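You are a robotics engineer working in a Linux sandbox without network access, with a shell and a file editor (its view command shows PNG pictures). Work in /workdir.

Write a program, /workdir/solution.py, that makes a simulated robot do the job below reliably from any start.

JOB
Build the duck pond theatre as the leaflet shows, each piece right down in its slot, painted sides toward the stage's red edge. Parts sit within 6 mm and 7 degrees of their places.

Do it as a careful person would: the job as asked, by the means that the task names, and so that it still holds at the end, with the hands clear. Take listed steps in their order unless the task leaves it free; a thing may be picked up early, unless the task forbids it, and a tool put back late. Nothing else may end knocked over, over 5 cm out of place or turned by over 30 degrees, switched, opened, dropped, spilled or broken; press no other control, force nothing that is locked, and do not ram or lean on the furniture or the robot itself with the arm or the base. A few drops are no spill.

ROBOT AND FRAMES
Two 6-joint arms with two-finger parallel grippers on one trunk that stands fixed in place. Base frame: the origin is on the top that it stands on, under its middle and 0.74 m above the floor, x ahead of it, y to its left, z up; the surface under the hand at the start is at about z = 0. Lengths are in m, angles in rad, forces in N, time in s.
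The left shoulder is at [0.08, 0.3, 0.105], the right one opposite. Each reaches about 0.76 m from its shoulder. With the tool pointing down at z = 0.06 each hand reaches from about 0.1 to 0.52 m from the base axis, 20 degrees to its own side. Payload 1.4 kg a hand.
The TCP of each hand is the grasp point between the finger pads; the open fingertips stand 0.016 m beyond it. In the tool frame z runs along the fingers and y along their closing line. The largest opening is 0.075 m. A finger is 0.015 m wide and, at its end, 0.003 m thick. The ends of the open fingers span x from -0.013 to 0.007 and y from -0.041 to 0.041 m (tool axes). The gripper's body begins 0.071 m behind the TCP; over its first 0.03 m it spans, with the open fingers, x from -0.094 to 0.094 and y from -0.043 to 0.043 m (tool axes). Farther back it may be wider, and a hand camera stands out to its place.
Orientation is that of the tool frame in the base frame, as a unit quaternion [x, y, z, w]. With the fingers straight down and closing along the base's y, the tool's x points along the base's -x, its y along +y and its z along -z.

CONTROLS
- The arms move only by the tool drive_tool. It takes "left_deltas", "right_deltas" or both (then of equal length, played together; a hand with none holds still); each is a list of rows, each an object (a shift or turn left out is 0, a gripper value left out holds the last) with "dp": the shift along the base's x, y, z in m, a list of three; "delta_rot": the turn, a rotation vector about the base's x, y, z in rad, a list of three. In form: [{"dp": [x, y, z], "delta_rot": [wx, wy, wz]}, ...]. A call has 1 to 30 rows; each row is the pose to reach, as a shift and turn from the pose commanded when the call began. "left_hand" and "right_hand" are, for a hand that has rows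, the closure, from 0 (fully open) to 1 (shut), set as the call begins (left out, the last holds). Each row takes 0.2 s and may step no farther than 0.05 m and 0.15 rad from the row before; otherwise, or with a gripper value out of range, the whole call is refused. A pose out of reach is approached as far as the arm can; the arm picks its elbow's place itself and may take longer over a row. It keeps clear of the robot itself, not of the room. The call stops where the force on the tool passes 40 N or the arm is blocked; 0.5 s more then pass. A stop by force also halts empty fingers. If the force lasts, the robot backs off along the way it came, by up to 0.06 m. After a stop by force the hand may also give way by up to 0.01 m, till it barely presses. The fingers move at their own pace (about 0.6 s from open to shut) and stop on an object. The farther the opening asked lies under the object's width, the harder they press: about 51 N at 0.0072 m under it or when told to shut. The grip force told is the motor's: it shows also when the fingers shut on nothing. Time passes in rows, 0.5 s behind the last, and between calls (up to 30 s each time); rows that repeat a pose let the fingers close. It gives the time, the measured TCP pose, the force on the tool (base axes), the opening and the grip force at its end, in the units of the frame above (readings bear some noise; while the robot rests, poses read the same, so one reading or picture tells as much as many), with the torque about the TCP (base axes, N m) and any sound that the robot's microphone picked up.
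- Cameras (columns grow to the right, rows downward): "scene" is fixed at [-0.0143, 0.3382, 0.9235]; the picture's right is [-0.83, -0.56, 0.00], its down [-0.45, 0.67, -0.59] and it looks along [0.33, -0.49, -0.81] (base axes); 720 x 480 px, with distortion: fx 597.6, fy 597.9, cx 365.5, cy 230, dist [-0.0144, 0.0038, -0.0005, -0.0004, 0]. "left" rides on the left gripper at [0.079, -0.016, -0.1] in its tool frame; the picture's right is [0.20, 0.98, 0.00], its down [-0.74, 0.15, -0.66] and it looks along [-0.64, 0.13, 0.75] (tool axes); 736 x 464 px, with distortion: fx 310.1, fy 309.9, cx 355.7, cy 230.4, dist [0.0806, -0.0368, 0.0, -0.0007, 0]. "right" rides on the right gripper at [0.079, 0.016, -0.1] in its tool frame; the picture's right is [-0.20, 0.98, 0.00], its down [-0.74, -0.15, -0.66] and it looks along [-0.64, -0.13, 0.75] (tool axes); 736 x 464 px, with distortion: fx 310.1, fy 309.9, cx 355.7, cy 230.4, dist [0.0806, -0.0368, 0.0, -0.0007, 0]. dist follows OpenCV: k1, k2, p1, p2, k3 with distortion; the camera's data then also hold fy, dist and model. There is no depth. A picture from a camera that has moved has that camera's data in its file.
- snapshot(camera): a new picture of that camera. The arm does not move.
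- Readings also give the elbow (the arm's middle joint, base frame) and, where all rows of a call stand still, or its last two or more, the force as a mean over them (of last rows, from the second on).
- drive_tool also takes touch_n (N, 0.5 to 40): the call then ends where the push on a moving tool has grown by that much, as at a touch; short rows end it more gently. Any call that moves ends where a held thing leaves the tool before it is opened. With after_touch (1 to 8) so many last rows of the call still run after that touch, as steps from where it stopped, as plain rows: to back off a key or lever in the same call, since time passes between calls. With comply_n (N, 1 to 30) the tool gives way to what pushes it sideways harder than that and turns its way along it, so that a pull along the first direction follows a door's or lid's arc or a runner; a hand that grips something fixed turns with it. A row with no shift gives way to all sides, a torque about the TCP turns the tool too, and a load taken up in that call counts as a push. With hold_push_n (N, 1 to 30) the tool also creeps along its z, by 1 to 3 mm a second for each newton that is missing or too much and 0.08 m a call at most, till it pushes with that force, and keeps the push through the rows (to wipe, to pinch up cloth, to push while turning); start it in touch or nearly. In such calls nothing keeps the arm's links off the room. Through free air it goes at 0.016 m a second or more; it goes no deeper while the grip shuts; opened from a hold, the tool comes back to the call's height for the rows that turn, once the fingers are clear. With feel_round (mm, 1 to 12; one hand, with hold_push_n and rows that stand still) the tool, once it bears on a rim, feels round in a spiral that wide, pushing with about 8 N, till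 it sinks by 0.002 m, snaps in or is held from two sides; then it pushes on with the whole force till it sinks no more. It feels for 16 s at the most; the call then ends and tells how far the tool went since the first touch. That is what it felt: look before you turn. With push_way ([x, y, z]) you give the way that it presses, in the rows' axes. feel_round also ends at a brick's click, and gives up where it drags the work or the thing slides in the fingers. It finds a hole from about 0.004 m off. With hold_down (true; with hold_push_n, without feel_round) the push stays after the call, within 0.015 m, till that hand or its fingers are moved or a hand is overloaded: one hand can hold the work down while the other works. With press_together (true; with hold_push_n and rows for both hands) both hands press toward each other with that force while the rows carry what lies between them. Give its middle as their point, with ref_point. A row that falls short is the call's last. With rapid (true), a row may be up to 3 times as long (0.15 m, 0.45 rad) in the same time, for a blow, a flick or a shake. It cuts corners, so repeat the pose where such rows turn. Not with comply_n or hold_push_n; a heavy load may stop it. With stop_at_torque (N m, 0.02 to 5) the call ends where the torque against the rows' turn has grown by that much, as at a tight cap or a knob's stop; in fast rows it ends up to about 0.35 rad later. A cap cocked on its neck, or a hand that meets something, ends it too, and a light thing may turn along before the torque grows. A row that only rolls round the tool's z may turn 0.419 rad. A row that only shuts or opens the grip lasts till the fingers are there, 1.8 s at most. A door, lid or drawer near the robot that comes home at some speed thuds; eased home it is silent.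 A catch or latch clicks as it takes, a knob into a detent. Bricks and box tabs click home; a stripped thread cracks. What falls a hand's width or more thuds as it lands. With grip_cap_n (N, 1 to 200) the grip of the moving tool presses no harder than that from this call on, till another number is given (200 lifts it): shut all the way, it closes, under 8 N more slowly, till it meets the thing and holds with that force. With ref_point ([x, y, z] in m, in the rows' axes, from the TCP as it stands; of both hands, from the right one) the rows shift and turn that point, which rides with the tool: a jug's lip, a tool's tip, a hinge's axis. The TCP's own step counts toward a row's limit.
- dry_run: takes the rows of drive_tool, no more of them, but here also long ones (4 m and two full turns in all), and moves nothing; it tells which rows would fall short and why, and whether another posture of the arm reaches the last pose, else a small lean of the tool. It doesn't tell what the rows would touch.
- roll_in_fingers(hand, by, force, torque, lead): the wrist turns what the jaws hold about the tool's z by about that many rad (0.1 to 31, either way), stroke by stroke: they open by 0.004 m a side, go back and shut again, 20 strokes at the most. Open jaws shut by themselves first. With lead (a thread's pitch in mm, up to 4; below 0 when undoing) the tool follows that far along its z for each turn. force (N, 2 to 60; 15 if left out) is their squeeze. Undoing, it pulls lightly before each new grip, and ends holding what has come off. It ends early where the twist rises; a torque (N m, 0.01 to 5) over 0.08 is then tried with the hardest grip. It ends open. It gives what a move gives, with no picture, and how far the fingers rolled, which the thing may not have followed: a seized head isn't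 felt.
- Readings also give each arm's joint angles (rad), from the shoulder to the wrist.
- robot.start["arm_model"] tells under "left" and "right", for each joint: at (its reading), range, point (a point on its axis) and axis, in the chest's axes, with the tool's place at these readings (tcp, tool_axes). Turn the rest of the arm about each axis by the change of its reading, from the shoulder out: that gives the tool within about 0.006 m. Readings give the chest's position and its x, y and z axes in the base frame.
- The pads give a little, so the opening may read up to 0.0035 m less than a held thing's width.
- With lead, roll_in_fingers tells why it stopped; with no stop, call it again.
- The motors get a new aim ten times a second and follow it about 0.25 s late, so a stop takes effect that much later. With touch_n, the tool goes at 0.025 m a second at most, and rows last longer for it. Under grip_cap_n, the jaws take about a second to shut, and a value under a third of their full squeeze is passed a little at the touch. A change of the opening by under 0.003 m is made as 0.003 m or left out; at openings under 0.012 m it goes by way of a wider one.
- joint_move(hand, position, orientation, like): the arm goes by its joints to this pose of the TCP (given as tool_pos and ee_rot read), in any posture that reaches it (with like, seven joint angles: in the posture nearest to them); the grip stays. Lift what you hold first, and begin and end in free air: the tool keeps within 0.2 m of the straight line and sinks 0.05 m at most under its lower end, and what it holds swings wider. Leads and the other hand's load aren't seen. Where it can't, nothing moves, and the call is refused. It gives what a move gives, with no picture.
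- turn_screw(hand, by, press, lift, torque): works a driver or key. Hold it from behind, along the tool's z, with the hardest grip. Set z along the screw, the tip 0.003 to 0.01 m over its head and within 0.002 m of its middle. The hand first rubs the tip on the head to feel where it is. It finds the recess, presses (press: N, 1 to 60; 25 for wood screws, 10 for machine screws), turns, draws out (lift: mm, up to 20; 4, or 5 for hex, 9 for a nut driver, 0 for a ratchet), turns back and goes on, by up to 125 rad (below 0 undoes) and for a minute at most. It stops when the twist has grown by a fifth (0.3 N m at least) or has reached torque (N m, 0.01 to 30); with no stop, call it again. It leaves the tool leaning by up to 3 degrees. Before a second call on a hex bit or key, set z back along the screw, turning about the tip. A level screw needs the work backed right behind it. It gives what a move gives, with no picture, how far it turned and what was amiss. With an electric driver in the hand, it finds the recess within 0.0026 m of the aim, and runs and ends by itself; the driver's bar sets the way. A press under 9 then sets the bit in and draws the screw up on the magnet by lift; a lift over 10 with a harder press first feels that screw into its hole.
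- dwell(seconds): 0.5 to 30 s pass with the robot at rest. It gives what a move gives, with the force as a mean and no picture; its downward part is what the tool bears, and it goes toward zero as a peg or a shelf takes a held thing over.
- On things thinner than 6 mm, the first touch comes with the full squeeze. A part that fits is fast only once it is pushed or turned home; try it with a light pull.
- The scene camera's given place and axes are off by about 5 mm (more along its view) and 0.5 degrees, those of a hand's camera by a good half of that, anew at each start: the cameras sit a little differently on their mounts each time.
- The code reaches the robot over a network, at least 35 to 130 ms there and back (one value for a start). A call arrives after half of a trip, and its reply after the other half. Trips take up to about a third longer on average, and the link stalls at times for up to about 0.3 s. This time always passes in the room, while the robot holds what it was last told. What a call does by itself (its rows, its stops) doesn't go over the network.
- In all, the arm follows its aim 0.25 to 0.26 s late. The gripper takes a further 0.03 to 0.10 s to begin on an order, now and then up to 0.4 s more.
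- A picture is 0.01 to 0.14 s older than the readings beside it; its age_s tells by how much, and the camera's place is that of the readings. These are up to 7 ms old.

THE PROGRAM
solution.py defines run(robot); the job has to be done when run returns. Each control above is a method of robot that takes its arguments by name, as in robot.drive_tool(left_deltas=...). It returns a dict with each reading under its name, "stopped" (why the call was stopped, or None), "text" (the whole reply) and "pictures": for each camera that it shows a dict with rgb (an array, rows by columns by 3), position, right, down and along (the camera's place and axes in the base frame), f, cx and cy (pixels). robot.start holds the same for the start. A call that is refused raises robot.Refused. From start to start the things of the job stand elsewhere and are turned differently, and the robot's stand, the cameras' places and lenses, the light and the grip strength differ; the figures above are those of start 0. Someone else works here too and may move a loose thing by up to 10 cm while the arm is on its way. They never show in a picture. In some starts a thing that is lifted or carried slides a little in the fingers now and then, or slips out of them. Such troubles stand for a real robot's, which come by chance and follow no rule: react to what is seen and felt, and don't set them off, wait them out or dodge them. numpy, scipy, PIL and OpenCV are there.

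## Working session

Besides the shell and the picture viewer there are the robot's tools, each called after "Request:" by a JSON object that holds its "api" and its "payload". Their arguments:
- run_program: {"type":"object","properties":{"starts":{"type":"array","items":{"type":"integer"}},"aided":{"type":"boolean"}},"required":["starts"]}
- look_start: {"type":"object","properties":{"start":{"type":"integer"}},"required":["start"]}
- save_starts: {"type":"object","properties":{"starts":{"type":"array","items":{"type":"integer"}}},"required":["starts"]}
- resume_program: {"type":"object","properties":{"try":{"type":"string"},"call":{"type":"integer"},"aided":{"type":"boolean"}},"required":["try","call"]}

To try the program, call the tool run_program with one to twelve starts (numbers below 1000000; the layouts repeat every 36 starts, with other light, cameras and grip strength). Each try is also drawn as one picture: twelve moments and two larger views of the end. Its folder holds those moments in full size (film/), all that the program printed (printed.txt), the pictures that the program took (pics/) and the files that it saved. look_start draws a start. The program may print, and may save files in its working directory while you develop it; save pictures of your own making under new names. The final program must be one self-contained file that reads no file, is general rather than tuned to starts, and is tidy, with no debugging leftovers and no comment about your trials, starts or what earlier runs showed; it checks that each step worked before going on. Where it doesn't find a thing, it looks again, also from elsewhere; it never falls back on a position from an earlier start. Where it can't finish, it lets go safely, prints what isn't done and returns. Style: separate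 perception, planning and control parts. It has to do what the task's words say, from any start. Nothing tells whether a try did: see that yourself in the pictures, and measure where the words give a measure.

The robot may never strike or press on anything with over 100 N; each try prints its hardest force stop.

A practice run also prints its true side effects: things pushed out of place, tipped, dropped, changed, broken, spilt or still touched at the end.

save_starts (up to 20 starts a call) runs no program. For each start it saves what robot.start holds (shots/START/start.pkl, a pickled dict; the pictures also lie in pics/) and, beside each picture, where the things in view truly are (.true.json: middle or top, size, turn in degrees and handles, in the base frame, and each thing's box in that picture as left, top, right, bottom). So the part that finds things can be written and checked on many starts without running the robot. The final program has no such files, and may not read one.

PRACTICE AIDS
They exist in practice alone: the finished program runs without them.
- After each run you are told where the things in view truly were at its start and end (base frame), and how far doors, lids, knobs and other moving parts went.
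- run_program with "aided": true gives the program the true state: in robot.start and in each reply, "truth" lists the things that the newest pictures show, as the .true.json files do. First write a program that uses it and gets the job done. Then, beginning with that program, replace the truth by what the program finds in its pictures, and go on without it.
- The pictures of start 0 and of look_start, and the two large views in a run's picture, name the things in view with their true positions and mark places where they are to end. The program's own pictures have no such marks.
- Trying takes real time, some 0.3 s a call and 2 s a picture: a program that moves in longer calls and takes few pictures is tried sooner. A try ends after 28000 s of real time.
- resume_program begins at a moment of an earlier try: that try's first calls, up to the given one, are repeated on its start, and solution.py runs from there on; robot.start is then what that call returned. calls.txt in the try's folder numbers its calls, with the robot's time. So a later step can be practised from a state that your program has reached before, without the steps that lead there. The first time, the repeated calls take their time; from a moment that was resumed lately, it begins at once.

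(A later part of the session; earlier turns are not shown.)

Request:
{"api": "run_program", "payload": {"starts": [0,2,3,4,5,8,11,12]}}

```text
start 0: the program ran to its end; ended at 1371 s after 566 calls; force stops 0; side effects: none; picture: runs/016_start0/film.png
truly, at the start (base frame, m): sky flat middle [0.459, 0.107, 0.088], turned -90.0 degrees; hill flat middle [0.459, -0.427, 0.056], turned -90.0 degrees; apple tree middle [0.389, 0.162, 0.073], turned -90.0 degrees; cherry tree middle [0.389, 0.052, 0.073], turned -90.0 degrees; long wave strip middle [0.389, -0.427, 0.032], turned -90.0 degrees; mother duck middle [0.319, 0.161, 0.046], turned -90.0 degrees; duckling middle [0.319, 0.046, 0.034], turned -90.0 degrees; duckling middle [0.319, -0.364, 0.034], turned -90.0 degrees; short wave strip middle [0.254, 0.107, 0.026], turned -90.0 degrees; reed clump middle [0.319, -0.435, 0.046], turned -90.0 degrees; reed clump middle [0.319, -0.5, 0.046], turned -90.0 degrees; card sun middle [0.196, 0.107, 0.059], turned -90.0 degrees; curtain pillar middle [0.254, -0.382, 0.087], turned -90.0 degrees; curtain pillar middle [0.254, -0.472, 0.087], turned -90.0 degrees; star arch middle [0.439, -0.16, 0.029], turned -90.0 degrees
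truly, at the end (base frame, m): sky flat middle [0.359, -0.161, 0.093], turned -90.0 degrees; hill flat middle [0.331, -0.159, 0.061], turned -90.0 degrees; apple tree middle [0.306, -0.094, 0.078], turned -90.0 degrees; cherry tree middle [0.303, -0.227, 0.078], turned -90.0 degrees; long wave strip middle [0.275, -0.16, 0.037], turned -90.0 degrees; mother duck middle [0.247, -0.116, 0.051], turned -91.0 degrees; duckling middle [0.247, -0.175, 0.039], turned -90.0 degrees; duckling middle [0.247, -0.219, 0.039], turned -90.0 degrees; short wave strip middle [0.219, -0.16, 0.031], turned -90.0 degrees; reed clump middle [0.219, -0.084, 0.051], turned -92.0 degrees; reed clump middle [0.219, -0.236, 0.051], turned -90.0 degrees; card sun middle [0.359, -0.212, 0.161], turned -90.0 degrees; curtain pillar middle [0.193, -0.053, 0.092], turned -90.0 degrees; curtain pillar middle [0.193, -0.269, 0.092], turned -89.0 degrees; star arch middle [0.193, -0.161, 0.177], turned -90.0 degrees
0.1 -0.2 0.2] [ 0.1 0.  0.  0.2 -0.  0.3] [-0. -0.1 -0.1 0.2 -0.2 1.3]
    look 565 right b:109/0.95 stage:595/0.80 cherr:196/0.96 [-0.1 -0.  0. -0. -0.1 0.1] [ 0.1 0.  0.  0.2 -0.  0.2] [ 0. -0.2 0.2 -0.1 0.1 6.3]
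    look 565 right b:109/0.95 stage:595/0.81 left :23/0.64 [-0.  0.  0. -0. -0.1 0.1] [ 0.  0.  0.  0.2 -0.1 0.2] [-0. -0.2 -0.1 0.1 1.3 0.4]
    look 565 right b:109/0.95 stage:595/0.81 left :23/0.64 J:left  [-0. -0.  0. -0.1 -0.1 0.1] [ 0.  0.  0.  0.2 -0.1 0.2] [-0. -0. -0.4 -0.1 1.  0. ]
    look 565 right b:109/0.95 stage:595/0.81 left :24/0.61 J:left  [-0. -0.  0. -0.1 -0.1 0.1] [ 0.  0.  0.  0.2 -0.1 0.2] [-0. -0. -0.5 -3.9 2. -0.1]
    look 565 right b:109/0.95 stage:595/0.81 right:48/0.65 [-0.  0.  0. -0.1 -0.  0.1] [ 0.  0.  0.  0.2 -0.1 0.1] [ 0.1 -0.2 -0.  0.4 0.5 -2.6]
    look 565 right b:109/0.95 stage:595/0.81 right:46/0.66 J:right [-0.  0.  0. -0.1 -0.1 0.1] [ 0.  0.  0.  0.2 -0.1 0.1] [ 0.2 -0.3 -0.4 0.7 -0.4 -2. ]
    look 565 right b:109/0.95 stage:595/0.81 right:46/0.64 J:right [-0.  0.  0. -0.1 -0.1 0.1] [ 0.  0.  0.  0.2 -0.1 0.1] [ 0.2 -0.3 -0.5 0.3 -0.7 -2.6]
    look 565 right b:109/0.95 stage:595/0.81 arch:124/1.00 left :24/0.65 right:49/0.67 [-0. -0.  0.  0.  0.  0.1] [ 0.  0.  0.  0.2 -0.1 0.1] [-0.1 0.2 0. -1.6 -7.6 -3.2] [-0. -0. -0.  0.  0.2 -0.1] [ 0.1 -0. -0.  0.1 -0.3 -0.2]
    look 565 right b:109/0.95 stage:595/0.81 arch:124/1.00 left :24/0.65 right:49/0.67 J:left  [-0. -0.  0. -0.  0.  0.1] [ 0.  0.  0.  0.2 -0.1 0.1] [-0.1 0.2 0. -1.6 -7.5 -3.2] [-0. -0. -0.2 -0.6 0.8 -0.4] [ 0.1 -0. -0.  0.1 -0.3 -0.2]
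    look 565 right b:109/0.95 stage:595/0.81 arch:124/1.00 left :24/0.65 right:49/0.67 J:left  [-0. -0.  0. -0.  0.  0.1] [ 0.  0.  0.  0.2 -0.1 0.1] [-0.1 0.2 0. -1.6 -7.5 -3.2] [-0. -0. -0.2 -4.9 2.2 -0.7] [ 0.1 -0. -0.  0.1 -0.3 -0.2]
    look 565 right b:109/0.95 stage:595/0.81 arch:124/1.00 left :24/0.65 right:48/0.63 J:right [-0. -0.  0.  0.  0.  0.1] [ 0.  0.  0.  0.2 -0.1 0.1] [-0.1 0.2 0. -1.6 -7.6 -3.2] [-0. -0. -0.  0.  0.1 -0.1] [ 0.1 -0. -0.2 0.2 -0.7 -0.2]
    look 565 right b:109/0.95 stage:595/0.81 arch:124/1.00 left :24/0.65 right:48/0.63 J:right [-0. -0.  0.  0.  0.  0.1] [ 0.  0.  0.  0.2 -0.1 0.1] [-0.1 0.2 0. -1.6 -7.6 -3.2] [-0. -0. -0.  0.  0.1 -0.1] [ 0.1 -0. -0.6 0.2 -0.8 -0.2]
  [565] survey sky:True/-7 sun:True/-5 apple tr:True/60 cherry t:True/0 left pil:True/-2 right pi:True/0 arch:True/-1
== [565] end t=1362 cpu=278
UNFINISHED []
calls 566 real 1870 in calls 1538 cpu 279 MB 221

start 2: the program ran to its end; ended at 1353 s after 569 calls; force stops 0; side effects: none; picture: runs/016_start2/film.png
truly, at the start (base frame, m): sky flat middle [0.459, 0.107, 0.088], turned -90.0 degrees; hill flat middle [0.459, -0.427, 0.056], turned -90.0 degrees; apple tree middle [0.389, 0.162, 0.073], turned -90.0 degrees; cherry tree middle [0.389, 0.052, 0.073], turned -90.0 degrees; long wave strip middle [0.389, -0.427, 0.032], turned -90.0 degrees; mother duck middle [0.319, 0.161, 0.046], turned -90.0 degrees; duckling middle [0.319, 0.046, 0.034], turned -90.0 degrees; duckling middle [0.319, -0.364, 0.034], turned -90.0 degrees; short wave strip middle [0.254, 0.107, 0.026], turned -90.0 degrees; reed clump middle [0.319, -0.435, 0.046], turned -90.0 degrees; reed clump middle [0.319, -0.5, 0.046], turned -90.0 degrees; card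 sun middle [0.196, 0.107, 0.059], turned -90.0 degrees; curtain pillar middle [0.254, -0.382, 0.087], turned -90.0 degrees; curtain pillar middle [0.254, -0.472, 0.087], turned -90.0 degrees; star arch middle [0.439, -0.16, 0.029], turned -90.0 degrees; theatre stage middle [0.277, -0.16, 0.019], turned -90.0 degrees
truly, at the end (base frame, m): sky flat middle [0.359, -0.16, 0.093], turned -90.0 degrees; hill flat middle [0.331, -0.16, 0.061], turned -90.0 degrees; apple tree middle [0.306, -0.095, 0.078], turned -90.0 degrees; cherry tree middle [0.303, -0.225, 0.078], turned -90.0 degrees; long wave strip middle [0.275, -0.16, 0.037], turned -90.0 degrees; short wave strip middle [0.219, -0.16, 0.031], turned -90.0 degrees; reed clump middle [0.219, -0.236, 0.051], turned -90.0 degrees; card sun middle [0.358, -0.212, 0.161], turned -90.0 degrees; curtain pillar middle [0.193, -0.052, 0.092], turned -90.0 degrees; curtain pillar middle [0.193, -0.268, 0.092], turned -89.0 degrees; star arch middle [0.193, -0.161, 0.177], turned -90.0 degrees
 stage:254/0.78 sky:189/0.74 sun:112/0.74 [-0. -0.1 0.  0.3 0. -0. ] [-0. -0.1 0.  0.3 -0.1 0.3] [ -0.1  0.8  0.4  0. -13.2  5.1] [-1.5 1.2 0.5 -0.1 -9.8 4.4]
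    look 568 right b:459/0.97 stage:254/0.79 sky:187/0.74 sun:110/0.74 J:sky [-0. -0.1 0.  0.3 0. -0.1] [-0. -0.1 0.  0.3 -0.1 0.2] [ -0.2  0.9  1.1  0.8 -19.5  4.3] [ -2.5  0.9  1.1  0.8 -16.3  3.3]
    look 568 right b:460/0.97 stage:254/0.78 sky:188/0.75 sun:112/0.75 J:sun [-0. -0.1 0.  0.3 0. -0. ] [-0. -0.1 0.  0.3 -0.1 0.2] [ -0.1  0.8  0.3  0.2 -12.8  5.5] [-1.4 1.2 0.5 0.2 -6.3 4.1]
    look 568 right b:460/0.97 stage:255/0.80 sun:112/0.72 sky:188/0.75 [-0. -0.  0.  0.2 0. -0. ] [-0. -0.  0.  0.3 -0.1 0. ] [-0.1 -0.  0.1 0.5 0.2 -0.1] [-0.  0.  0.1 0.7 -1.  0.5]
    look 568 right b:460/0.97 stage:255/0.79 sun:112/0.73 sky:187/0.75 J:sun [-0. -0.  0.  0.2 0. -0. ] [-0. -0.  0.  0.3 -0.1 0. ] [-0.  0.  0.1 0.5 2.6 -0.3] [-0.  0.  0.1 0.7 -0.8 0.6]
    look 568 right b:460/0.97 stage:255/0.80 sun:110/0.74 sky:186/0.75 J:sky [-0. -0.  0.  0.2 0. -0. ] [-0. -0.  0.  0.3 -0.1 0. ] [-0.5 -0.1 0.4 1.6 -2.5 0.3] [-0.2 0.1 0.5 1.7 -3.6 0.9]
    look 568 right b:461/0.97 stage:254/0.80 apple:164/0.96 [-0. -0.  0.  0.2 0. -0. ] [-0. -0.  0.  0.3 -0.1 0. ] [ 0.1 -0.5 -0.2 0.7 -3.6 -0.7]
    look 568 right b:460/0.97 stage:254/0.80 cherr:238/0.96 [ 0. -0. -0.  0.1 0.  0.1] [-0. -0.  0.  0.3 -0.1 0. ] [-0.2 -0.3 0.1 2.9 -3.1 6.8]
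    look 568 right b:460/0.97 stage:254/0.80 left :133/0.89 [ 0. -0.  0.  0.1 0. -0. ] [ 0. -0.  0.  0.3 -0.1 0.1] [-0.1 0.1 0.  0. -0.7 -3.5]
    look 568 right b:460/0.97 stage:254/0.80 left :132/0.87 J:left  [-0. -0.  0.  0.1 0. -0. ] [ 0. -0.  0.  0.3 -0.1 0. ] [-0.1 0.1 0.1 4.6 -0.8 -3.8]
    look 568 right b:460/0.97 stage:254/0.80 right:0/0.00 [-0. -0.  0.  0.1 0. -0. ] [ 0. -0.  0.  0.3 -0.1 0. ] [ 0. -0. 0. -0. -0. 0.]
    look 568 right b:460/0.97 stage:255/0.80 arch:400/0.86 left :132/0.90 right:0/0.00 [ 0. -0. -0.  0.1 0.1 0.1] [ 0. -0.  0.  0.3 -0.1 -0. ] [-0.2 -0.1 0.3 -3.1 -4.4 -1.5] [-0.  0. -0.  0.1 0.2 -0.2] [ 0. -0. 0. 0. 0. 0.]
    look 568 right b:460/0.97 stage:254/0.80 arch:400/0.87 left :130/0.91 right:0/0.00 J:arch [ 0. -0.  0.  0.1 0. -0. ] [ 0. -0.  0.  0.3 -0.1 0. ] [-0.3 -0.5 0.8 -6.1 -6.2 -2.3] [-0.  0. -0.  0.  0.2 -0.2] [ 0. -0. -0. 0. -0. 0.]
  [568] survey sky:True/-7 sun:True/-2 apple tr:True/59 cherry t:True/-4 left pil:True/-5 right pi:None/3 arch:True/3
== [568] end t=1345 cpu=255
UNFINISHED []
calls 569 real 1802 in calls 1488 cpu 256 MB 220

start 3: the program ran to its end; ended at 1577 s after 669 calls; force stops 0; side effects: none; picture: runs/016_start3/film.png
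truly, at the start (base frame, m): sky flat middle [0.459, 0.107, 0.088], turned -90.0 degrees; hill flat middle [0.459, -0.427, 0.056], turned -90.0 degrees; apple tree middle [0.389, 0.162, 0.073], turned -90.0 degrees; cherry tree middle [0.389, 0.052, 0.073], turned -90.0 degrees; long wave strip middle [0.389, -0.427, 0.032], turned -90.0 degrees; mother duck middle [0.319, 0.161, 0.046], turned -90.0 degrees; duckling middle [0.319, 0.046, 0.034], turned -90.0 degrees; duckling middle [0.319, -0.364, 0.034], turned -90.0 degrees; short wave strip middle [0.254, 0.107, 0.026], turned -90.0 degrees; reed clump middle [0.319, -0.435, 0.046], turned -90.0 degrees; reed clump middle [0.319, -0.5, 0.046], turned -90.0 degrees; card sun middle [0.196, 0.107, 0.059], turned -90.0 degrees; curtain pillar middle [0.254, -0.382, 0.087], turned -90.0 degrees; curtain pillar middle [0.254, -0.472, 0.087], turned -90.0 degrees; star arch middle [0.439, -0.16, 0.029], turned -90.0 degrees
truly, at the end (base frame, m): sky flat middle [0.36, -0.16, 0.093], turned -89.0 degrees; hill flat middle [0.332, -0.161, 0.061], turned -89.0 degrees; apple tree middle [0.304, -0.095, 0.078], turned -89.0 degrees; cherry tree middle [0.305, -0.227, 0.078], turned -89.0 degrees; long wave strip middle [0.276, -0.162, 0.037], turned -89.0 degrees; mother duck middle [0.248, -0.118, 0.051], turned -89.0 degrees; short wave strip middle [0.22, -0.162, 0.031], turned -89.0 degrees; reed clump middle [0.219, -0.085, 0.051], turned -91.0 degrees; reed clump middle [0.221, -0.238, 0.051], turned -89.0 degrees; card sun middle [0.361, -0.212, 0.161], turned -89.0 degrees; curtain pillar middle [0.193, -0.054, 0.092], turned -90.0 degrees; curtain pillar middle [0.196, -0.271, 0.092], turned -89.0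 degrees; star arch middle [0.194, -0.162, 0.177], turned -89.0 degrees
-0.3] [-0.1 0.1 0.  0.  0.1 -1.1] [ 0.4 -0.7 -0.4  7.9 -10.1  9. ]
    look 665 right b:304/1.00 stage:456/0.93 right:97/0.69 [-0.2 0.2 -0.2 -0.4 -1.  1.5] [-0.  0.  0. -0.1 -0.3 0.7] [ 0.2 -0. -0.5 4.5 6.  0.7]
    look 665 right b:305/0.99 stage:456/0.93 right:105/0.66 J:right [-0.1 0.2 -0.2 -0.4 -0.3 1.2] [ 0.  0.  0. -0.1 -0.2 0.4] [-0. -0.  0.5 3.7 12.4 1. ]
  [665] left [ 0.5 -0.5 -0.9  0.6 -0.5 -0.6] True -0.00825546900892637
    look 668 left b:691/0.98 stage:463/0.81 [-0. -0.3 -0.1 -0. -0.1 -0.5] [ 0.1 0.3 0. -0.7 -0.4 -1.2]
    look 668 left b:690/0.98 stage:463/0.81 sky:134/0.90 sun:52/0.75 [-0. -0.1 -0.1 0.1 -0.2 -0. ] [ 0.1 0.2 0. -0.6 -0.4 -0.5] [ 0.1 -0.1 -0.1 -1.4 8.5 1.3] [ 1.2 0.1 -0. -1.3 7.6 1.2]
    look 668 left b:690/0.98 stage:463/0.81 sky:134/0.90 sun:52/0.79 J:sun [-0. -0.1 -0.1 0.1 -0.2 -0. ] [ 0.1 0.2 0. -0.6 -0.4 -0.5] [ 0. -0.1 -0. -1.6 8.6 1.3] [ 1.2 -0. -0.5 9.9 11.6 0.4]
    look 668 left b:690/0.98 stage:463/0.81 sky:134/0.90 sun:52/0.73 J:sky [-0. -0. -0.1 0.1 -0.2 -0. ] [ 0.1 0.2 0. -0.6 -0.4 -0.5] [ 0.2 -0.4 -0.1 -3.4 8.1 0.3] [ 1.3 -0.  0. -3.4 6.7 0.3]
    look 668 left b:686/0.98 stage:463/0.80 sun:51/0.76 sky:134/0.90 [-0. -0. -0.1 0. -0.2 0. ] [ 0.  0.2 0. -0.5 -0.4 -0.3] [-0.  0. -0. -0.4 -0.9 -0.3] [ 0.1 -0. -0. -0.6 -0.1 -0.2]
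    look 668 left b:686/0.98 stage:463/0.81 sun:52/0.83 sky:134/0.90 J:sun [-0. -0. -0.1 0. -0.2 0. ] [ 0.  0.2 0. -0.5 -0.4 -0.3] [-0. -0. -0.5 11.2 3.1 -1.1] [ 0.1 -0. -0. -0.7 -0.1 -0.1]
    look 668 left b:684/0.98 stage:462/0.81 apple:139/0.98 [-0. -0. -0.1 -0. -0.1 0. ] [ 0.  0.1 0. -0.4 -0.4 -0.2] [ 0.1 0.1 -0. -0.5 0.4 4.4]
    look 668 left b:684/0.98 stage:462/0.81 cherr:115/0.90 [-0.  0. -0. -0.1 -0.1 -0.1] [ 0.  0.1 0. -0.4 -0.4 -0.1] [ 0.1 0.4 -0.2 -1.  7.6 -1.3]
    look 668 left b:685/0.98 stage:462/0.80 left :202/0.94 [-0. -0. -0. -0. -0.1 0.1] [ 0.  0.1 0. -0.3 -0.4 -0.1] [-0.1 0.6 -0.3 -0.9 -0.5 -0.6]
    look 668 left b:682/0.99 stage:462/0.81 right:97/0.96 [-0.  0. -0. -0. -0.1 0. ] [ 0.  0.1 0. -0.3 -0.4 -0.1] [ 0.1 0.1 0. -0.  5.1 4.2]
    look 668 left b:688/0.98 stage:462/0.80 arch:234/0.94 left :202/0.95 right:97/0.96 [-0.  0. -0. -0.1 -0. -0. ] [ 0.  0.1 0. -0.2 -0.4 -0. ] [ 0.  0.1 -0.4 0.3 13.5 5.1] [-0.  0.1 -0. -0.4 -0.1 0.1] [ 0.  0.1 -0.  0. -0.3 1. ]
  [668] survey sky:True/1 sun:True/-7 apple tr:True/-3 cherry t:True/-2 left pil:True/-4 right pi:True/-3 arch:True/15
== [668] end t=1568 cpu=313
UNFINISHED []
calls 669 real 2259 in calls 1890 cpu 313 MB 223

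start 4: the program ran to its end; ended at 1331 s after 566 calls; force stops 0; side effects: none; picture: runs/016_start4/film.png
truly, at the start (base frame, m): sky flat middle [0.459, 0.107, 0.088], turned -90.0 degrees; hill flat middle [0.459, -0.427, 0.056], turned -90.0 degrees; apple tree middle [0.389, 0.162, 0.073], turned -90.0 degrees; cherry tree middle [0.389, 0.052, 0.073], turned -90.0 degrees; long wave strip middle [0.389, -0.427, 0.032], turned -90.0 degrees; mother duck middle [0.319, 0.161, 0.046], turned -90.0 degrees; duckling middle [0.319, 0.046, 0.034], turned -90.0 degrees; duckling middle [0.319, -0.364, 0.034], turned -90.0 degrees; short wave strip middle [0.254, 0.107, 0.026], turned -90.0 degrees; reed clump middle [0.319, -0.435, 0.046], turned -90.0 degrees; reed clump middle [0.319, -0.5, 0.046], turned -90.0 degrees; card sun middle [0.196, 0.107, 0.059], turned -90.0 degrees; curtain pillar middle [0.254, -0.382, 0.087], turned -90.0 degrees; curtain pillar middle [0.254, -0.472, 0.087], turned -90.0 degrees; star arch middle [0.439, -0.16, 0.029], turned -90.0 degrees
truly, at the end (base frame, m): sky flat middle [0.359, -0.16, 0.093], turned -90.0 degrees; hill flat middle [0.331, -0.16, 0.061], turned -90.0 degrees; apple tree middle [0.303, -0.094, 0.078], turned -90.0 degrees; cherry tree middle [0.303, -0.225, 0.078], turned -90.0 degrees; long wave strip middle [0.275, -0.16, 0.037], turned -90.0 degrees; mother duck middle [0.247, -0.116, 0.051], turned -90.0 degrees; duckling middle [0.247, -0.175, 0.039], turned -90.0 degrees; duckling middle [0.247, -0.219, 0.039], turned -90.0 degrees; short wave strip middle [0.219, -0.16, 0.031], turned -90.0 degrees; reed clump middle [0.219, -0.236, 0.051], turned -90.0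 degrees; card sun middle [0.358, -0.212, 0.161], turned -90.0 degrees; curtain pillar middle [0.193, -0.052, 0.092], turned -90.0 degrees; curtain pillar middle [0.193, -0.268, 0.092], turned -90.0 degrees; star arch middle [0.193, -0.161, 0.177], turned -90.0 degrees
 -0.1 -0. -0.2 0.1] [0. 0. 0.1 0.3 0.4 0.1] [-0.2 -0.1 0.1 4.1 -0.7 4.6]
    look 565 right b:458/0.93 stage:292/0.68 cherr:229/0.97 J:stage [-0.  0. -0.1 0. -0.1 0.1] [-0.  0.1 0.  0.3 0.4 0.2] [-0.2 -0.1 0.1 4.2 -0.6 4.6]
    look 565 right b:458/0.93 stage:294/0.67 cherr:229/0.97 J:stage [-0.  0. -0.1 0. -0.1 0.1] [-0.  0.1 0.  0.3 0.4 0.2] [-0.2 -0.1 0.1 4.2 -0.7 4.6]
    look 565 right b:457/0.94 stage:295/0.67 left :168/0.84 [-0.  0. -0. -0. -0.1 0.1] [0. 0. 0. 0.3 0.4 0.2] [-0.2 0.2 -0. -0. -0.2 -1.6]
    look 565 right b:457/0.94 stage:294/0.68 left :167/0.83 J:stage [-0.  0. -0.  0. -0.2 0.1] [0. 0.2 0. 0.3 0.4 0.9] [-0.2 0.3 0. -0. -0. -1.3]
    look 565 right b:457/0.94 stage:294/0.68 left :167/0.83 J:stage [-0.  0. -0. -0. -0.2 0.1] [0. 0.2 0. 0.3 0.4 0.9] [-0.2 0.3 0. -0.1 0. -1.4]
    look 565 right b:457/0.93 stage:295/0.67 left :168/0.83 J:left  [-0.  0. -0. -0. -0.1 0. ] [0. 0. 0. 0.3 0.3 0.1] [-0.3 0.3 -0.  2.2 0. -1.8]
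    look 565 right b:456/0.93 stage:294/0.67 right:0/0.00 [-0.  0. -0. -0. -0.1 0. ] [0. 0. 0. 0.3 0.3 0.1] [0. 0. 0. 0. 0. 0.]
    look 565 right b:456/0.94 stage:294/0.68 right:0/0.00 J:stage [-0.  0. -0. -0. -0.2 0.1] [0. 0.1 0. 0.3 0.3 0.6] [ 0.1 0.1 -0. -0.  0.  0.6]
    look 565 right b:456/0.94 stage:294/0.68 right:0/0.00 J:stage [-0.  0. -0. -0. -0.2 0.1] [0. 0.1 0. 0.3 0.3 0.6] [ 0.1 0.1 -0. -0.  0.  0.6]
    look 565 right b:466/0.92 stage:294/0.67 arch:491/0.98 left :157/0.89 right:0/0.00 [ 0.1 0.  0. -0.1 0.2 0.1] [0. 0. 0.1 0.4 0.5 0.1] [-0.7 -0.5 -0.6 1.9 2.5 0.2] [-0.  0.  0. -0.  0.6 0. ] [-0. -0. 0. -0. 0. 0.]
    look 565 right b:468/0.90 stage:291/0.69 arch:492/0.98 left :157/0.91 right:0/0.00 J:stage [ 0.1 0.  0.  0.1 0.4 -0.1] [-0.1 -0.1 0.1 0.4 0.6 -0.4] [-0.7 -0.6 -0.5 1.8 2.6 -0.1] [-0.1 0.  0. -0.  0.8 -0.4] [-0.2 -0.  0.  0. -0. -0.5]
    look 565 right b:467/0.91 stage:291/0.69 arch:492/0.98 left :157/0.91 right:0/0.00 J:stage [ 0.1 0.  0.  0.1 0.4 -0.1] [-0.1 -0.1 0.1 0.4 0.6 -0.4] [-0.7 -0.6 -0.5 1.8 2.6 -0.1] [-0.1 0.  0. -0.  0.8 -0.4] [-0.2 -0. -0.  0. -0. -0.5]
    look 565 right b:467/0.91 stage:294/0.67 arch:491/0.97 left :146/0.86 right:0/0.00 J:left  [ 0.1 0.  0. -0.  0.2 0.1] [0. 0. 0.1 0.3 0.4 0.1] [-0.7 -0.5 -0.6 2.  2.6 0.2] [ 0.1 0.6 -0.7 43.4 -7.9 -3. ] [-0. -0. 0. 0. 0. 0.]
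  [565] survey sky:True/-5 sun:True/-3 apple tr:True/-2 cherry t:True/-7 left pil:True/-2 right pi:None/5 arch:True/5
== [565] end t=1317 cpu=251
UNFINISHED []
calls 566 real 1709 in calls 1404 cpu 251 MB 219

start 5: the program ran to its end; ended at 1573 s after 655 calls; force stops 0; side effects: none; picture: runs/016_start5/film.png
truly, at the start (base frame, m): sky flat middle [0.459, 0.107, 0.088], turned -90.0 degrees; hill flat middle [0.459, -0.427, 0.056], turned -90.0 degrees; apple tree middle [0.389, 0.162, 0.073], turned -90.0 degrees; cherry tree middle [0.389, 0.052, 0.073], turned -90.0 degrees; long wave strip middle [0.389, -0.427, 0.032], turned -90.0 degrees; mother duck middle [0.319, 0.161, 0.046], turned -90.0 degrees; duckling middle [0.319, 0.046, 0.034], turned -90.0 degrees; duckling middle [0.319, -0.364, 0.034], turned -90.0 degrees; short wave strip middle [0.254, 0.107, 0.026], turned -90.0 degrees; reed clump middle [0.319, -0.435, 0.046], turned -90.0 degrees; reed clump middle [0.319, -0.5, 0.046], turned -90.0 degrees; card sun middle [0.196, 0.107, 0.059], turned -90.0 degrees; curtain pillar middle [0.254, -0.382, 0.087], turned -90.0 degrees; curtain pillar middle [0.254, -0.472, 0.087], turned -90.0 degrees; star arch middle [0.439, -0.16, 0.029], turned -90.0 degrees; theatre stage middle [0.277, -0.16, 0.019], turned -90.0 degrees
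truly, at the end (base frame, m): sky flat middle [0.359, -0.161, 0.093], turned -90.0 degrees; hill flat middle [0.331, -0.16, 0.061], turned -90.0 degrees; apple tree middle [0.306, -0.095, 0.078], turned -90.0 degrees; cherry tree middle [0.303, -0.227, 0.078], turned -90.0 degrees; long wave strip middle [0.275, -0.161, 0.037], turned -90.0 degrees; mother duck middle [0.247, -0.117, 0.051], turned -90.0 degrees; duckling middle [0.247, -0.176, 0.039], turned -90.0 degrees; duckling middle [0.247, -0.219, 0.039], turned -90.0 degrees; short wave strip middle [0.219, -0.16, 0.031], turned -90.0 degrees; reed clump middle [0.219, -0.084, 0.051], turned -91.0 degrees; reed clump middle [0.219, -0.236, 0.051], turned -90.0 degrees; card sun middle [0.359, -0.212, 0.161], turned -90.0 degrees; curtain pillar middle [0.193, -0.053, 0.092], turned -90.0 degrees; curtain pillar middle [0.193, -0.268, 0.092], turned -90.0 degrees; star arch middle [0.193, -0.161, 0.177], turned -90.0 degrees
0.3 -0.2] [ -0.  0.6  0.1  0.8 -11.1 -0.4] [-1.5 1. -0.2 2.9 -8.7 0.3]
    look 654 right b:447/0.92 stage:377/0.74 sky:160/0.88 sun:93/0.74 J:sky [ 0.  0.1 -0.1 -0.2 0.1 -0.2] [ 0.  0.1 0.  0.2 -0.3 -0.3] [ -0.1  0.7  0.3  1.6 -13.1  0.2] [ -1.9  0.8  0.1  1.8 -13.1 -0.6]
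    look 654 right b:447/0.91 stage:377/0.73 sun:94/0.73 sky:159/0.88 [-0.  0.1 -0.1 -0.2 0.1 -0.1] [ 0.  0.  0.  0.2 -0.3 -0.2] [ 0.  0.1 -0.1 0.5 0.5 0.4] [-0.  0.1 0.  0.5 0.3 0.5]
    look 654 right b:447/0.91 stage:377/0.74 sun:94/0.73 sky:159/0.88 J:sun [-0.  0.1 -0.1 -0.2 0.1 -0.1] [ 0.  0.  0.  0.2 -0.3 -0.2] [ 0.1 0.1 -0.2 1.5 3.2 1.6] [-0.  0.1 -0.  0.5 0.3 0.5]
    look 654 right b:446/0.92 stage:379/0.73 sun:94/0.73 sky:160/0.89 J:sky [-0.  0.1 -0.1 -0.1 0.1 -0.1] [ 0.  0.  0.  0.2 -0.3 -0.2] [-0.1 0.1 -0.  1.3 0.3 1.1] [-0.1 0.2 0.1 1.2 0.1 1.2]
    look 654 right b:446/0.91 stage:379/0.73 apple:165/0.96 [-0.  0.1 -0. -0.1 0. -0.1] [ 0.  0.  0.  0.2 -0.3 -0.3] [ 0.2 -0.6 -0.1 1.2 -1.6 0.3]
    look 654 right b:446/0.92 stage:376/0.72 cherr:236/0.96 [-0.  0.1 -0. -0.1 0. -0.1] [ 0.  0.  0.  0.2 -0.3 -0.1] [-0. -0.2 0.1 2.1 -6.5 2.9]
    look 654 right b:449/0.93 stage:378/0.71 left :121/0.80 [-0.  0. -0. -0.1 0. -0.1] [ 0.  0.  0.  0.2 -0.3 -0.3] [ 0.5 -0.2 -0.  0.1 8.9 -2.8]
    look 654 right b:448/0.93 stage:375/0.73 left :121/0.87 J:left  [-0.  0. -0. -0.1 0. -0.1] [ 0.  0.  0.  0.2 -0.3 -0.2] [ 0.6 -0.3 0.2 14.5 6. -3.6]
  [654] jolted left pillar
    look 654 right b:449/0.93 stage:375/0.73 right:0/0.00 [ 0.  0. -0. -0.1 0. -0.1] [ 0.  0.  0.  0.2 -0.3 -0.1] [-0. 0. -0. 0. -0. -0.]
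    look 654 right b:449/0.94 stage:375/0.71 arch:538/0.85 left :125/0.87 right:0/0.00 [-0.1 0.  0. -0.1 -0.3 -0.1] [ 0.  0.  0.  0.2 -0.3 -0.1] [ 0.5 0.1 -0.7 -4.2 0.1 -1. ] [ 0.  0.  0.2 8. -0.9 -0.3] [ 0. 0. -0. 0. -0. 0.]
    look 654 right b:449/0.93 stage:375/0.72 arch:540/0.84 left :128/0.88 right:0/0.00 J:arch [-0.  0. -0. -0.1 -0. -0. ] [ 0.  0.  0.  0.2 -0.3 -0.1] [ 0.6 0.3 -0.9 -4.  0.2 -1.2] [ 0. -0.  0.2 10.3 -0.9 -0.4] [ 0. 0. -0. 0. -0. -0.]
    look 654 right b:448/0.93 stage:375/0.71 arch:539/0.84 left :128/0.87 right:0/0.00 J:left  [-0.1 0.  0. -0.1 -0.3 -0.1] [ 0.  0.  0.  0.2 -0.3 -0.1] [ 0.5 0. -0.7 -4.3 -0.2 -1.2] [ 0. -0.  0.5 21.5 -2.1 -0.7] [0. 0. 0. 0. 0. 0.]
  [654] survey sky:True/-11 sun:True/-3 apple tr:True/61 cherry t:True/-6 left pil:True/-6 right pi:None/-3 arch:True/3
== [654] end t=1564 cpu=320
UNFINISHED []
calls 655 real 2118 in calls 1738 cpu 320 MB 226

start 8: the program ran to its end; ended at 297 s after 138 calls; force stops 0; side effects: none; picture: runs/016_start8/film.png
truly, at the start (base frame, m): sky flat middle [0.509, 0.107, 0.088], turned -90.0 degrees; hill flat middle [0.509, -0.427, 0.056], turned -90.0 degrees; apple tree middle [0.439, 0.162, 0.073], turned -90.0 degrees; cherry tree middle [0.439, 0.052, 0.073], turned -90.0 degrees; long wave strip middle [0.439, -0.427, 0.032], turned -90.0 degrees; mother duck middle [0.369, 0.161, 0.046], turned -90.0 degrees; duckling middle [0.369, 0.046, 0.034], turned -90.0 degrees; duckling middle [0.369, -0.364, 0.034], turned -90.0 degrees; short wave strip middle [0.304, 0.107, 0.026], turned -90.0 degrees; reed clump middle [0.369, -0.435, 0.046], turned -90.0 degrees; reed clump middle [0.369, -0.5, 0.046], turned -90.0 degrees; card sun middle [0.246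, 0.107, 0.059], turned -90.0 degrees; curtain pillar middle [0.304, -0.382, 0.087], turned -90.0 degrees; curtain pillar middle [0.304, -0.472, 0.087], turned -90.0 degrees; star arch middle [0.489, -0.16, 0.029], turned -90.0 degrees; theatre stage middle [0.327, -0.16, 0.019], turned -90.0 degrees
truly, at the end (base frame, m): sky flat middle [0.413, -0.16, 0.093], turned -90.0 degrees; hill flat middle [0.509, -0.427, 0.056], turned -90.0 degrees; apple tree middle [0.439, 0.162, 0.073], turned -90.0 degrees; cherry tree middle [0.439, 0.052, 0.073], turned -90.0 degrees; long wave strip middle [0.439, -0.427, 0.032], turned -90.0 degrees; mother duck middle [0.369, 0.161, 0.046], turned -90.0 degrees; duckling middle [0.369, 0.046, 0.034], turned -90.0 degrees; duckling middle [0.369, -0.364, 0.034], turned -90.0 degrees; short wave strip middle [0.304, 0.107, 0.026], turned -90.0 degrees; reed clump middle [0.369, -0.435, 0.046], turned -90.0 degrees; card sun middle [0.396, -0.212, 0.043], turned -90.0 degrees; curtain pillar middle [0.304, -0.382, 0.087], turned -90.0 degrees; star arch middle [0.489, -0.16, 0.029], turned -90.0 degrees
.1 -0. -0.2 -0.5 0.3] [-0.  0.  0.  0.1 -0.3 -0.6] [ 0.1 0. -0.3 2.1 -2.4 -0.4] [-0.2 -0.4 0.5 5.5 -4.7 -0.4]
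    look 136 left b:149/0.92 stage:382/0.99 sky:436/0.77 sun:124/0.00 J:sun [-0.1 0.1 0. -0.2 -0.5 0.3] [-0.  0.  0.  0.1 -0.4 -0.6] [ 0.1 0. -0.4 1.9 -2.1 -0.7] [-0.2 -0.2 -0.5 1.7 -2. -0.7]
    look 136 left b:150/0.91 stage:382/0.99 sky:424/0.78 sun:116/0.00 J:sky [-0.1 0. -0.1 0. -0.6 0.4] [-0.  0.  0.  0.2 -0.3 -0.6] [ 0.2 -0. -0.6 2.4 -1.7 -0.8] [-0. -0.4 -0.8 2.4 -1.7 -0.8]
    look 136 left b:149/0.92 stage:382/0.99 sky:425/0.77 [-0.1 0.1 -0. -0.2 -0.5 0.3] [-0.  0.  0.  0.1 -0.4 -0.6] [ 0.1 0. -0.3 2.1 -2.4 -0.5]
    look 136 left b:150/0.90 stage:382/0.99 sky:423/0.78 J:sky [-0.1 0. -0.1 0. -0.6 0.4] [-0.  0.  0.  0.2 -0.3 -0.6] [ 0.2 -0. -0.6 2.5 -1.7 -0.8]
    look 136 left b:149/0.92 stage:382/0.99 sun:116/0.01 sky:425/0.78 [-0.1 0. -0.1 -0.1 -0.4 0.2] [-0.  0.  0.  0.1 -0.3 -0.5] [ 0. -0. -0.1 0.1 -0.2 -0.1] [ 0. -0. -0.1 0.2 -0.1 -0.1]
    look 136 left b:149/0.92 stage:382/0.99 sun:116/0.01 sky:425/0.78 J:sun [-0.1 0. -0.1 -0.1 -0.4 0.2] [-0.  0.  0.  0.1 -0.3 -0.5] [ 0.1 0.1 0.7 0.3 0.7 -0.3] [ 0. -0. -0.1 0.2 -0.1 -0.2]
    look 136 left b:149/0.92 stage:382/0.99 sun:119/0.10 sky:417/0.77 J:sun [-0.1 0. -0.1 -0.1 -0.4 0.2] [-0.  0.  0.  0.1 -0.3 -0.5] [ -0.  -1.  4.1 -11.4 -31.8  2.1] [ 0.  0. -0.1 0.3 -0.2 -0.1]
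    look 136 left b:150/0.91 stage:382/0.99 sun:116/0.01 sky:424/0.78 J:sky [-0.1 0. -0.1 0. -0.5 0.3] [-0.  0.  0.  0.1 -0.3 -0.5] [ 0.2 -0.1 -0.3 0.3 0.6 -0.5] [ 0.1 -0.1 -0.3 0.3 0.5 -0.5]
  [136] jolted sun
    look 136 left b:149/0.92 stage:382/0.99 sky:425/0.78 [-0.1 0. -0.1 -0.1 -0.4 0.2] [-0.  0.  0.  0.1 -0.3 -0.5] [ 0. -0. -0.1 0.2 -0.1 -0.1]
    look 136 left b:149/0.92 stage:382/0.99 sky:424/0.78 J:sky [-0.1 0. -0.1 -0. -0.5 0.3] [-0.  0.  0.  0.1 -0.3 -0.5] [ 0.1 -0.1 -0.3 0.2 0.6 -0.5]
  [136] survey sky:True/60 sun:False/-81
== [136] sun t=281 cpu=52
Trying again: no way to grasp the sun
== [136] sun t=281 cpu=52
Trying again: no way to grasp the sun
== [136] sun t=281 cpu=53
Trying again: no way to grasp the sun
== [136] sun t=281 cpu=53
Trying again: no way to grasp the sun
== [136] sun t=281 cpu=54
Trying again: no way to grasp the sun
== [136] end t=281 cpu=54
UNFINISHED ['sun', 'hill', 'apple tree', 'cherry tree', 'long wave', 'mother duck', 'first duckling', 'second duckling', 'left reed', 'right reed', 'short wave', 'left pillar', 'right pillar', 'arch']
calls 138 real 474 in calls 407 cpu 55 MB 219

start 11: the program ran to its end; ended at 1389 s after 599 calls; force stops 0; side effects: none; picture: runs/016_start11/film.png
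truly, at the start (base frame, m): sky flat middle [0.509, 0.157, 0.088], turned -90.0 degrees; hill flat middle [0.509, -0.377, 0.056], turned -90.0 degrees; apple tree middle [0.439, 0.212, 0.073], turned -90.0 degrees; cherry tree middle [0.439, 0.102, 0.073], turned -90.0 degrees; long wave strip middle [0.439, -0.377, 0.032], turned -90.0 degrees; mother duck middle [0.369, 0.211, 0.046], turned -90.0 degrees; duckling middle [0.369, 0.096, 0.034], turned -90.0 degrees; duckling middle [0.369, -0.314, 0.034], turned -90.0 degrees; short wave strip middle [0.304, 0.157, 0.026], turned -90.0 degrees; reed clump middle [0.369, -0.385, 0.046], turned -90.0 degrees; reed clump middle [0.369, -0.45, 0.046], turned -90.0 degrees; curtain pillar middle [0.304, -0.332, 0.087], turned -89.0 degrees; curtain pillar middle [0.304, -0.422, 0.087], turned -90.0 degrees; star arch middle [0.489, -0.11, 0.029], turned -90.0 degrees; theatre board middle [0.374, -0.11, 0.03], turned -90.0 degrees; theatre stage middle [0.327, -0.11, 0.019], turned -90.0 degrees
truly, at the end (base frame, m): sky flat middle [0.409, -0.11, 0.093], turned -90.0 degrees; hill flat middle [0.381, -0.109, 0.061], turned -90.0 degrees; apple tree middle [0.353, -0.044, 0.078], turned -90.0 degrees; cherry tree middle [0.353, -0.176, 0.078], turned -90.0 degrees; long wave strip middle [0.325, -0.11, 0.037], turned -90.0 degrees; mother duck middle [0.297, -0.066, 0.051], turned -90.0 degrees; short wave strip middle [0.269, -0.109, 0.031], turned -90.0 degrees; reed clump middle [0.269, -0.034, 0.051], turned -90.0 degrees; reed clump middle [0.269, -0.186, 0.051], turned -90.0 degrees; card sun middle [0.409, -0.162, 0.161], turned -90.0 degrees; curtain pillar middle [0.243, -0.002, 0.092], turned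 -90.0 degrees; curtain pillar middle [0.243, -0.219, 0.092], turned -89.0 degrees; star arch middle [0.243, -0.111, 0.177], turned -90.0 degrees
1] [ 0.1 0.  0. -0.2 -0.1 -0.9] [ 0.1 -0.3 0.1 -0.9 -0.1 -2.1] [-0. -0.2 0.1 -0.9 -1.2 -2. ]
    look 598 left b:886/0.99 stage:353/0.84 sky:105/0.89 sun:68/0.90 J:sun [ 0.  0.  0. -0.2 -0.  0.1] [ 0.1 0.  0. -0.2 -0.1 -0.9] [ 0. -0.2 0.1 -0.6 1.1 -1.4] [ 0.1 -0.3 -0.  2.9 -0.9 -1.5]
    look 598 left b:885/0.99 stage:353/0.82 sun:68/0.88 sky:105/0.90 [-0.  0.  0. -0.1 -0.  0. ] [ 0.1 0.  0. -0.2 -0.1 -0.6] [ 0. -0. -0. -0.2 -0.5 -0.1] [ 0. -0.1 -0. -0.4 0.3 -0.2]
    look 598 left b:885/0.99 stage:354/0.82 sun:69/0.90 sky:105/0.90 J:sun [-0.  0.  0. -0.1 -0.  0. ] [ 0.1 0.  0. -0.2 -0.1 -0.6] [ 0.1 -0.1 -0.1 4.8 0. -0.5] [ 0. -0.1 -0. -0.4 0.3 -0.2]
    look 598 left b:885/0.99 stage:355/0.82 sun:69/0.87 sky:98/0.87 J:sky [-0.  0.  0. -0.1 -0.  0. ] [ 0.1 0.  0. -0.2 -0.1 -0.6] [ 0.1 -0.1 0. -0.5 -0.8 -1.3] [ 0.2 -0.2 -0. -0.6 -0.2 -1.3]
    look 598 left b:885/0.99 stage:351/0.82 apple:164/0.98 [-0.  0.  0. -0.1 -0.  0. ] [ 0.1 0.  0. -0.2 -0.1 -0.4] [ 0. -0.1 0. -0.4 1.3 0.2]
    look 598 left b:885/0.99 stage:352/0.82 cherr:139/0.94 [-0.  0. -0. -0.1 -0.  0. ] [ 0.1 0.  0. -0.3 -0.1 -0.3] [ 0. -0.1 0.1 -0.1 1.7 -1.7]
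    look 598 left b:885/0.99 stage:349/0.83 left :187/0.85 [ 0. -0. -0. -0.1 -0.  0.1] [ 0.  0.  0. -0.2 -0.1 -0.2] [ -0.2  0.4 -0.2 -0.5  7.1 -12. ]
    look 598 left b:884/0.99 stage:349/0.83 left :177/0.77 J:left  [-0.  0.  0. -0.1 -0.  0. ] [ 0.  0.  0. -0.3 -0.1 -0.3] [ 0.1 -0.7 -2.2 -25.5 -1. -10.9]
    look 598 left b:884/0.99 stage:349/0.83 right:133/0.93 [-0.  0.  0. -0.1 -0. -0. ] [ 0.  0.  0. -0.2 -0.1 -0.2] [ 0. -0.  0.1 -0. -0.3 1.7]
    look 598 left b:881/0.99 stage:349/0.83 arch:367/0.89 left :186/0.84 right:133/0.93 [ 0. -0. -0.  0. -0.  0.1] [ 0.  0.  0. -0.2 -0.1 -0.2] [-0.3 -0.2 0.5 -0.8 21.4 0.4] [-0.1 0. -0.  0.  0.2 -0.8] [ 0.  0.  0. -0.1 0.1 0.2]
    look 598 left b:881/0.99 stage:348/0.83 arch:367/0.89 left :185/0.83 right:133/0.93 J:left  [ 0. -0. -0.  0. -0.  0.1] [ 0.  0.  0. -0.2 -0.1 -0.2] [-0.3 -0.2 0.5 -0.8 21.4 0.3] [-0.2 0.2 0.2 4.2 1.9 -2.1] [ 0.  0.  0. -0.1 0.1 0.2]
    look 598 left b:881/0.99 stage:349/0.83 arch:368/0.89 left :186/0.84 right:133/0.93 J:arch [ 0. -0. -0. -0. -0.  0.1] [ 0.  0.  0. -0.2 -0.1 -0.2] [-0.5 0.3 1. -1.9 20.3 0.2] [-0.1 0. -0.  0.  0.2 -0.8] [ 0.  0.  0. -0.1 0.  0.2]
  [598] survey sky:True/3 sun:True/-5 apple tr:True/-5 cherry t:True/-1 left pil:True/-4 right pi:True/-3 arch:True/13
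== [598] end t=1381 cpu=255
UNFINISHED []
calls 599 real 1861 in calls 1555 cpu 255 MB 219

start 12: the program ran to its end; ended at 2001 s after 912 calls; force stops 0; side effects: none; picture: runs/016_start12/film.png
truly, at the start (base frame, m): sky flat middle [0.459, 0.107, 0.088], turned -90.0 degrees; hill flat middle [0.459, -0.427, 0.056], turned -90.0 degrees; apple tree middle [0.389, 0.162, 0.073], turned -90.0 degrees; cherry tree middle [0.389, 0.052, 0.073], turned -90.0 degrees; long wave strip middle [0.389, -0.427, 0.032], turned -90.0 degrees; mother duck middle [0.319, 0.161, 0.046], turned -90.0 degrees; duckling middle [0.319, 0.046, 0.034], turned -90.0 degrees; duckling middle [0.319, -0.364, 0.034], turned -90.0 degrees; short wave strip middle [0.254, 0.107, 0.026], turned -90.0 degrees; reed clump middle [0.319, -0.435, 0.046], turned -90.0 degrees; reed clump middle [0.319, -0.5, 0.046], turned -90.0 degrees; card sun middle [0.196, 0.107, 0.059], turned -90.0 degrees; curtain pillar middle [0.254, -0.382, 0.087], turned -90.0 degrees; curtain pillar middle [0.254, -0.472, 0.087], turned -90.0 degrees; star arch middle [0.439, -0.16, 0.029], turned -90.0 degrees
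truly, at the end (base frame, m): sky flat middle [0.359, -0.161, 0.093], turned -90.0 degrees; hill flat middle [0.331, -0.161, 0.061], turned -90.0 degrees; apple tree middle [0.303, -0.094, 0.078], turned -90.0 degrees; cherry tree middle [0.303, -0.226, 0.078], turned -90.0 degrees; long wave strip middle [0.275, -0.16, 0.037], turned -90.0 degrees; mother duck middle [0.247, -0.116, 0.051], turned -90.0 degrees; short wave strip middle [0.219, -0.16, 0.031], turned -90.0 degrees; reed clump middle [0.219, -0.236, 0.051], turned -90.0 degrees; card sun middle [0.359, -0.212, 0.161], turned -90.0 degrees; curtain pillar middle [0.193, -0.053, 0.092], turned -91.0 degrees; curtain pillar middle [0.193, -0.269, 0.092], turned -90.0 degrees; star arch middle [0.193, -0.16, 0.177], turned -90.0 degrees
0.4 0.3 0.1 -0.1] [-0.2 0.  0.1 -0.1 0.2 -0.1] [ -0.1  0.7  0.2 -5.7 -14.5  4.5] [ -1.8  2.  0.5 -5.4 -10.8  2.9]
    look 911 right b:161/0.99 stage:482/0.89 sky:171/0.75 sun:102/0.78 J:sky [ 0.  0.2 -0.3 -0. -0. -0. ] [-0.2 0.  0.1 -0.1 0.2 -0.1] [ -0.2  0.5  0.5 -10.2 -15.9  1.2] [ -2.3  1.9  1. -10. -13.  -0.2]
    look 911 right b:161/0.99 stage:482/0.89 sky:169/0.76 sun:102/0.76 J:sun [ 0.  0.1 -0.4 0.3 0.1 -0.1] [-0.2 0.  0.1 -0.1 0.2 -0.1] [ -0.1  0.7  0.1 -5. -14.1  5.4] [-1.7 2.1 0.3 -5. -7.1 3.2]
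    look 911 right b:161/0.99 stage:484/0.90 sun:102/0.75 sky:170/0.75 [-0.  0.1 -0.2 0.1 -0.2 -0.1] [-0.1 0.  0.1 -0.1 0.2 -0.2] [-0.1 0.1 0. -0.9 0.5 -1. ] [-0. -0. -0. -1.2 -0.6 -0.3]
    look 911 right b:161/0.99 stage:484/0.90 sun:102/0.76 sky:170/0.75 J:sky [-0.  0.1 -0.2 0.1 -0.2 -0.1] [-0.1 0.  0.1 -0.1 0.2 -0.2] [-0.3 0.2 0.2 -2.4 -0. -1.8] [-0. -0.1 0.1 -2.6 -1.2 -1.1]
    look 911 right b:161/0.99 stage:484/0.90 sun:102/0.76 sky:170/0.75 J:sun [-0.  0.1 -0.2 0.1 -0.2 -0.1] [-0.1 0.  0.1 -0.1 0.2 -0.2] [-0.1 0.2 -0.1 -1.3 3.1 -1.5] [-0.  0. -0. -1.1 -0.6 -0.3]
    look 911 right b:161/0.99 stage:482/0.90 apple:135/0.98 [-0.1 0.1 -0.1 0.1 -0.3 -0.1] [-0.1 0.  0.1 -0.1 0.2 -0.2] [-0.1 -0.4 -0.3 1. -1. -0.8]
    look 911 right b:161/0.99 stage:483/0.90 cherr:159/0.97 [-0.  0.1 -0.1 0. -0.2 -0.1] [-0.1 0.  0.1 -0.1 0.2 -0.1] [ 0. -0.2 0.2 -0.1 -1.2 4.2]
    look 911 right b:161/0.99 stage:484/0.90 left :0/0.00 [-0.  0.1 -0.1 -0. -0.2 -0.1] [-0.1 0.  0. -0.1 0.2 -0.1] [-0. 0. -0. -0. -0. 0.]
    look 911 right b:161/0.99 stage:487/0.91 right:69/0.75 [-0.  0.1 -0.1 -0. -0.2 -0.1] [-0.  0.  0. -0.1 0.2 -0.1] [ 0.1 0. -0.  0.2 -1.1 -5.2]
    look 911 right b:161/0.99 stage:488/0.91 right:72/0.72 J:right [-0.  0.1 -0.1 -0. -0.2 -0.1] [-0.  0.  0. -0.1 0.2 -0.1] [ 0.1 0.3 -0.4 4.9 -1.5 -7.4]
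    look 911 right b:161/0.99 stage:487/0.91 arch:341/0.86 left :0/0.00 right:55/0.93 [-0.1 0. -0.1 0.1 -0.3 -0.1] [-0.  0.  0. -0.1 0.2 -0.1] [ 0.1  1.1 -0.2  0.6 -12.5 -3.1] [-0. 0. -0. 0. -0. -0.] [ 0.  0. -0.  0.4 0.3 -2.3]
    look 911 right b:161/0.99 stage:488/0.91 arch:343/0.86 left :0/0.00 right:55/0.95 J:arch [-0.1 0.1 -0.1 -0. -0.2 -0.1] [-0.  0.  0. -0.1 0.2 -0.1] [ 0.2  1.  -0.9 -3.7 -12.3 -3.3] [-0. 0. 0. 0. -0. -0.] [ 0.  0. -0.  0.3 0.4 -2.2]
  [911] survey sky:True/-11 sun:True/-7 apple tr:True/-7 cherry t:True/-6 left pil:None/4 right pi:True/-9 arch:True/-6
== [911] end t=1993 cpu=392
UNFINISHED []
calls 912 real 3067 in calls 2615 cpu 392 MB 228
```

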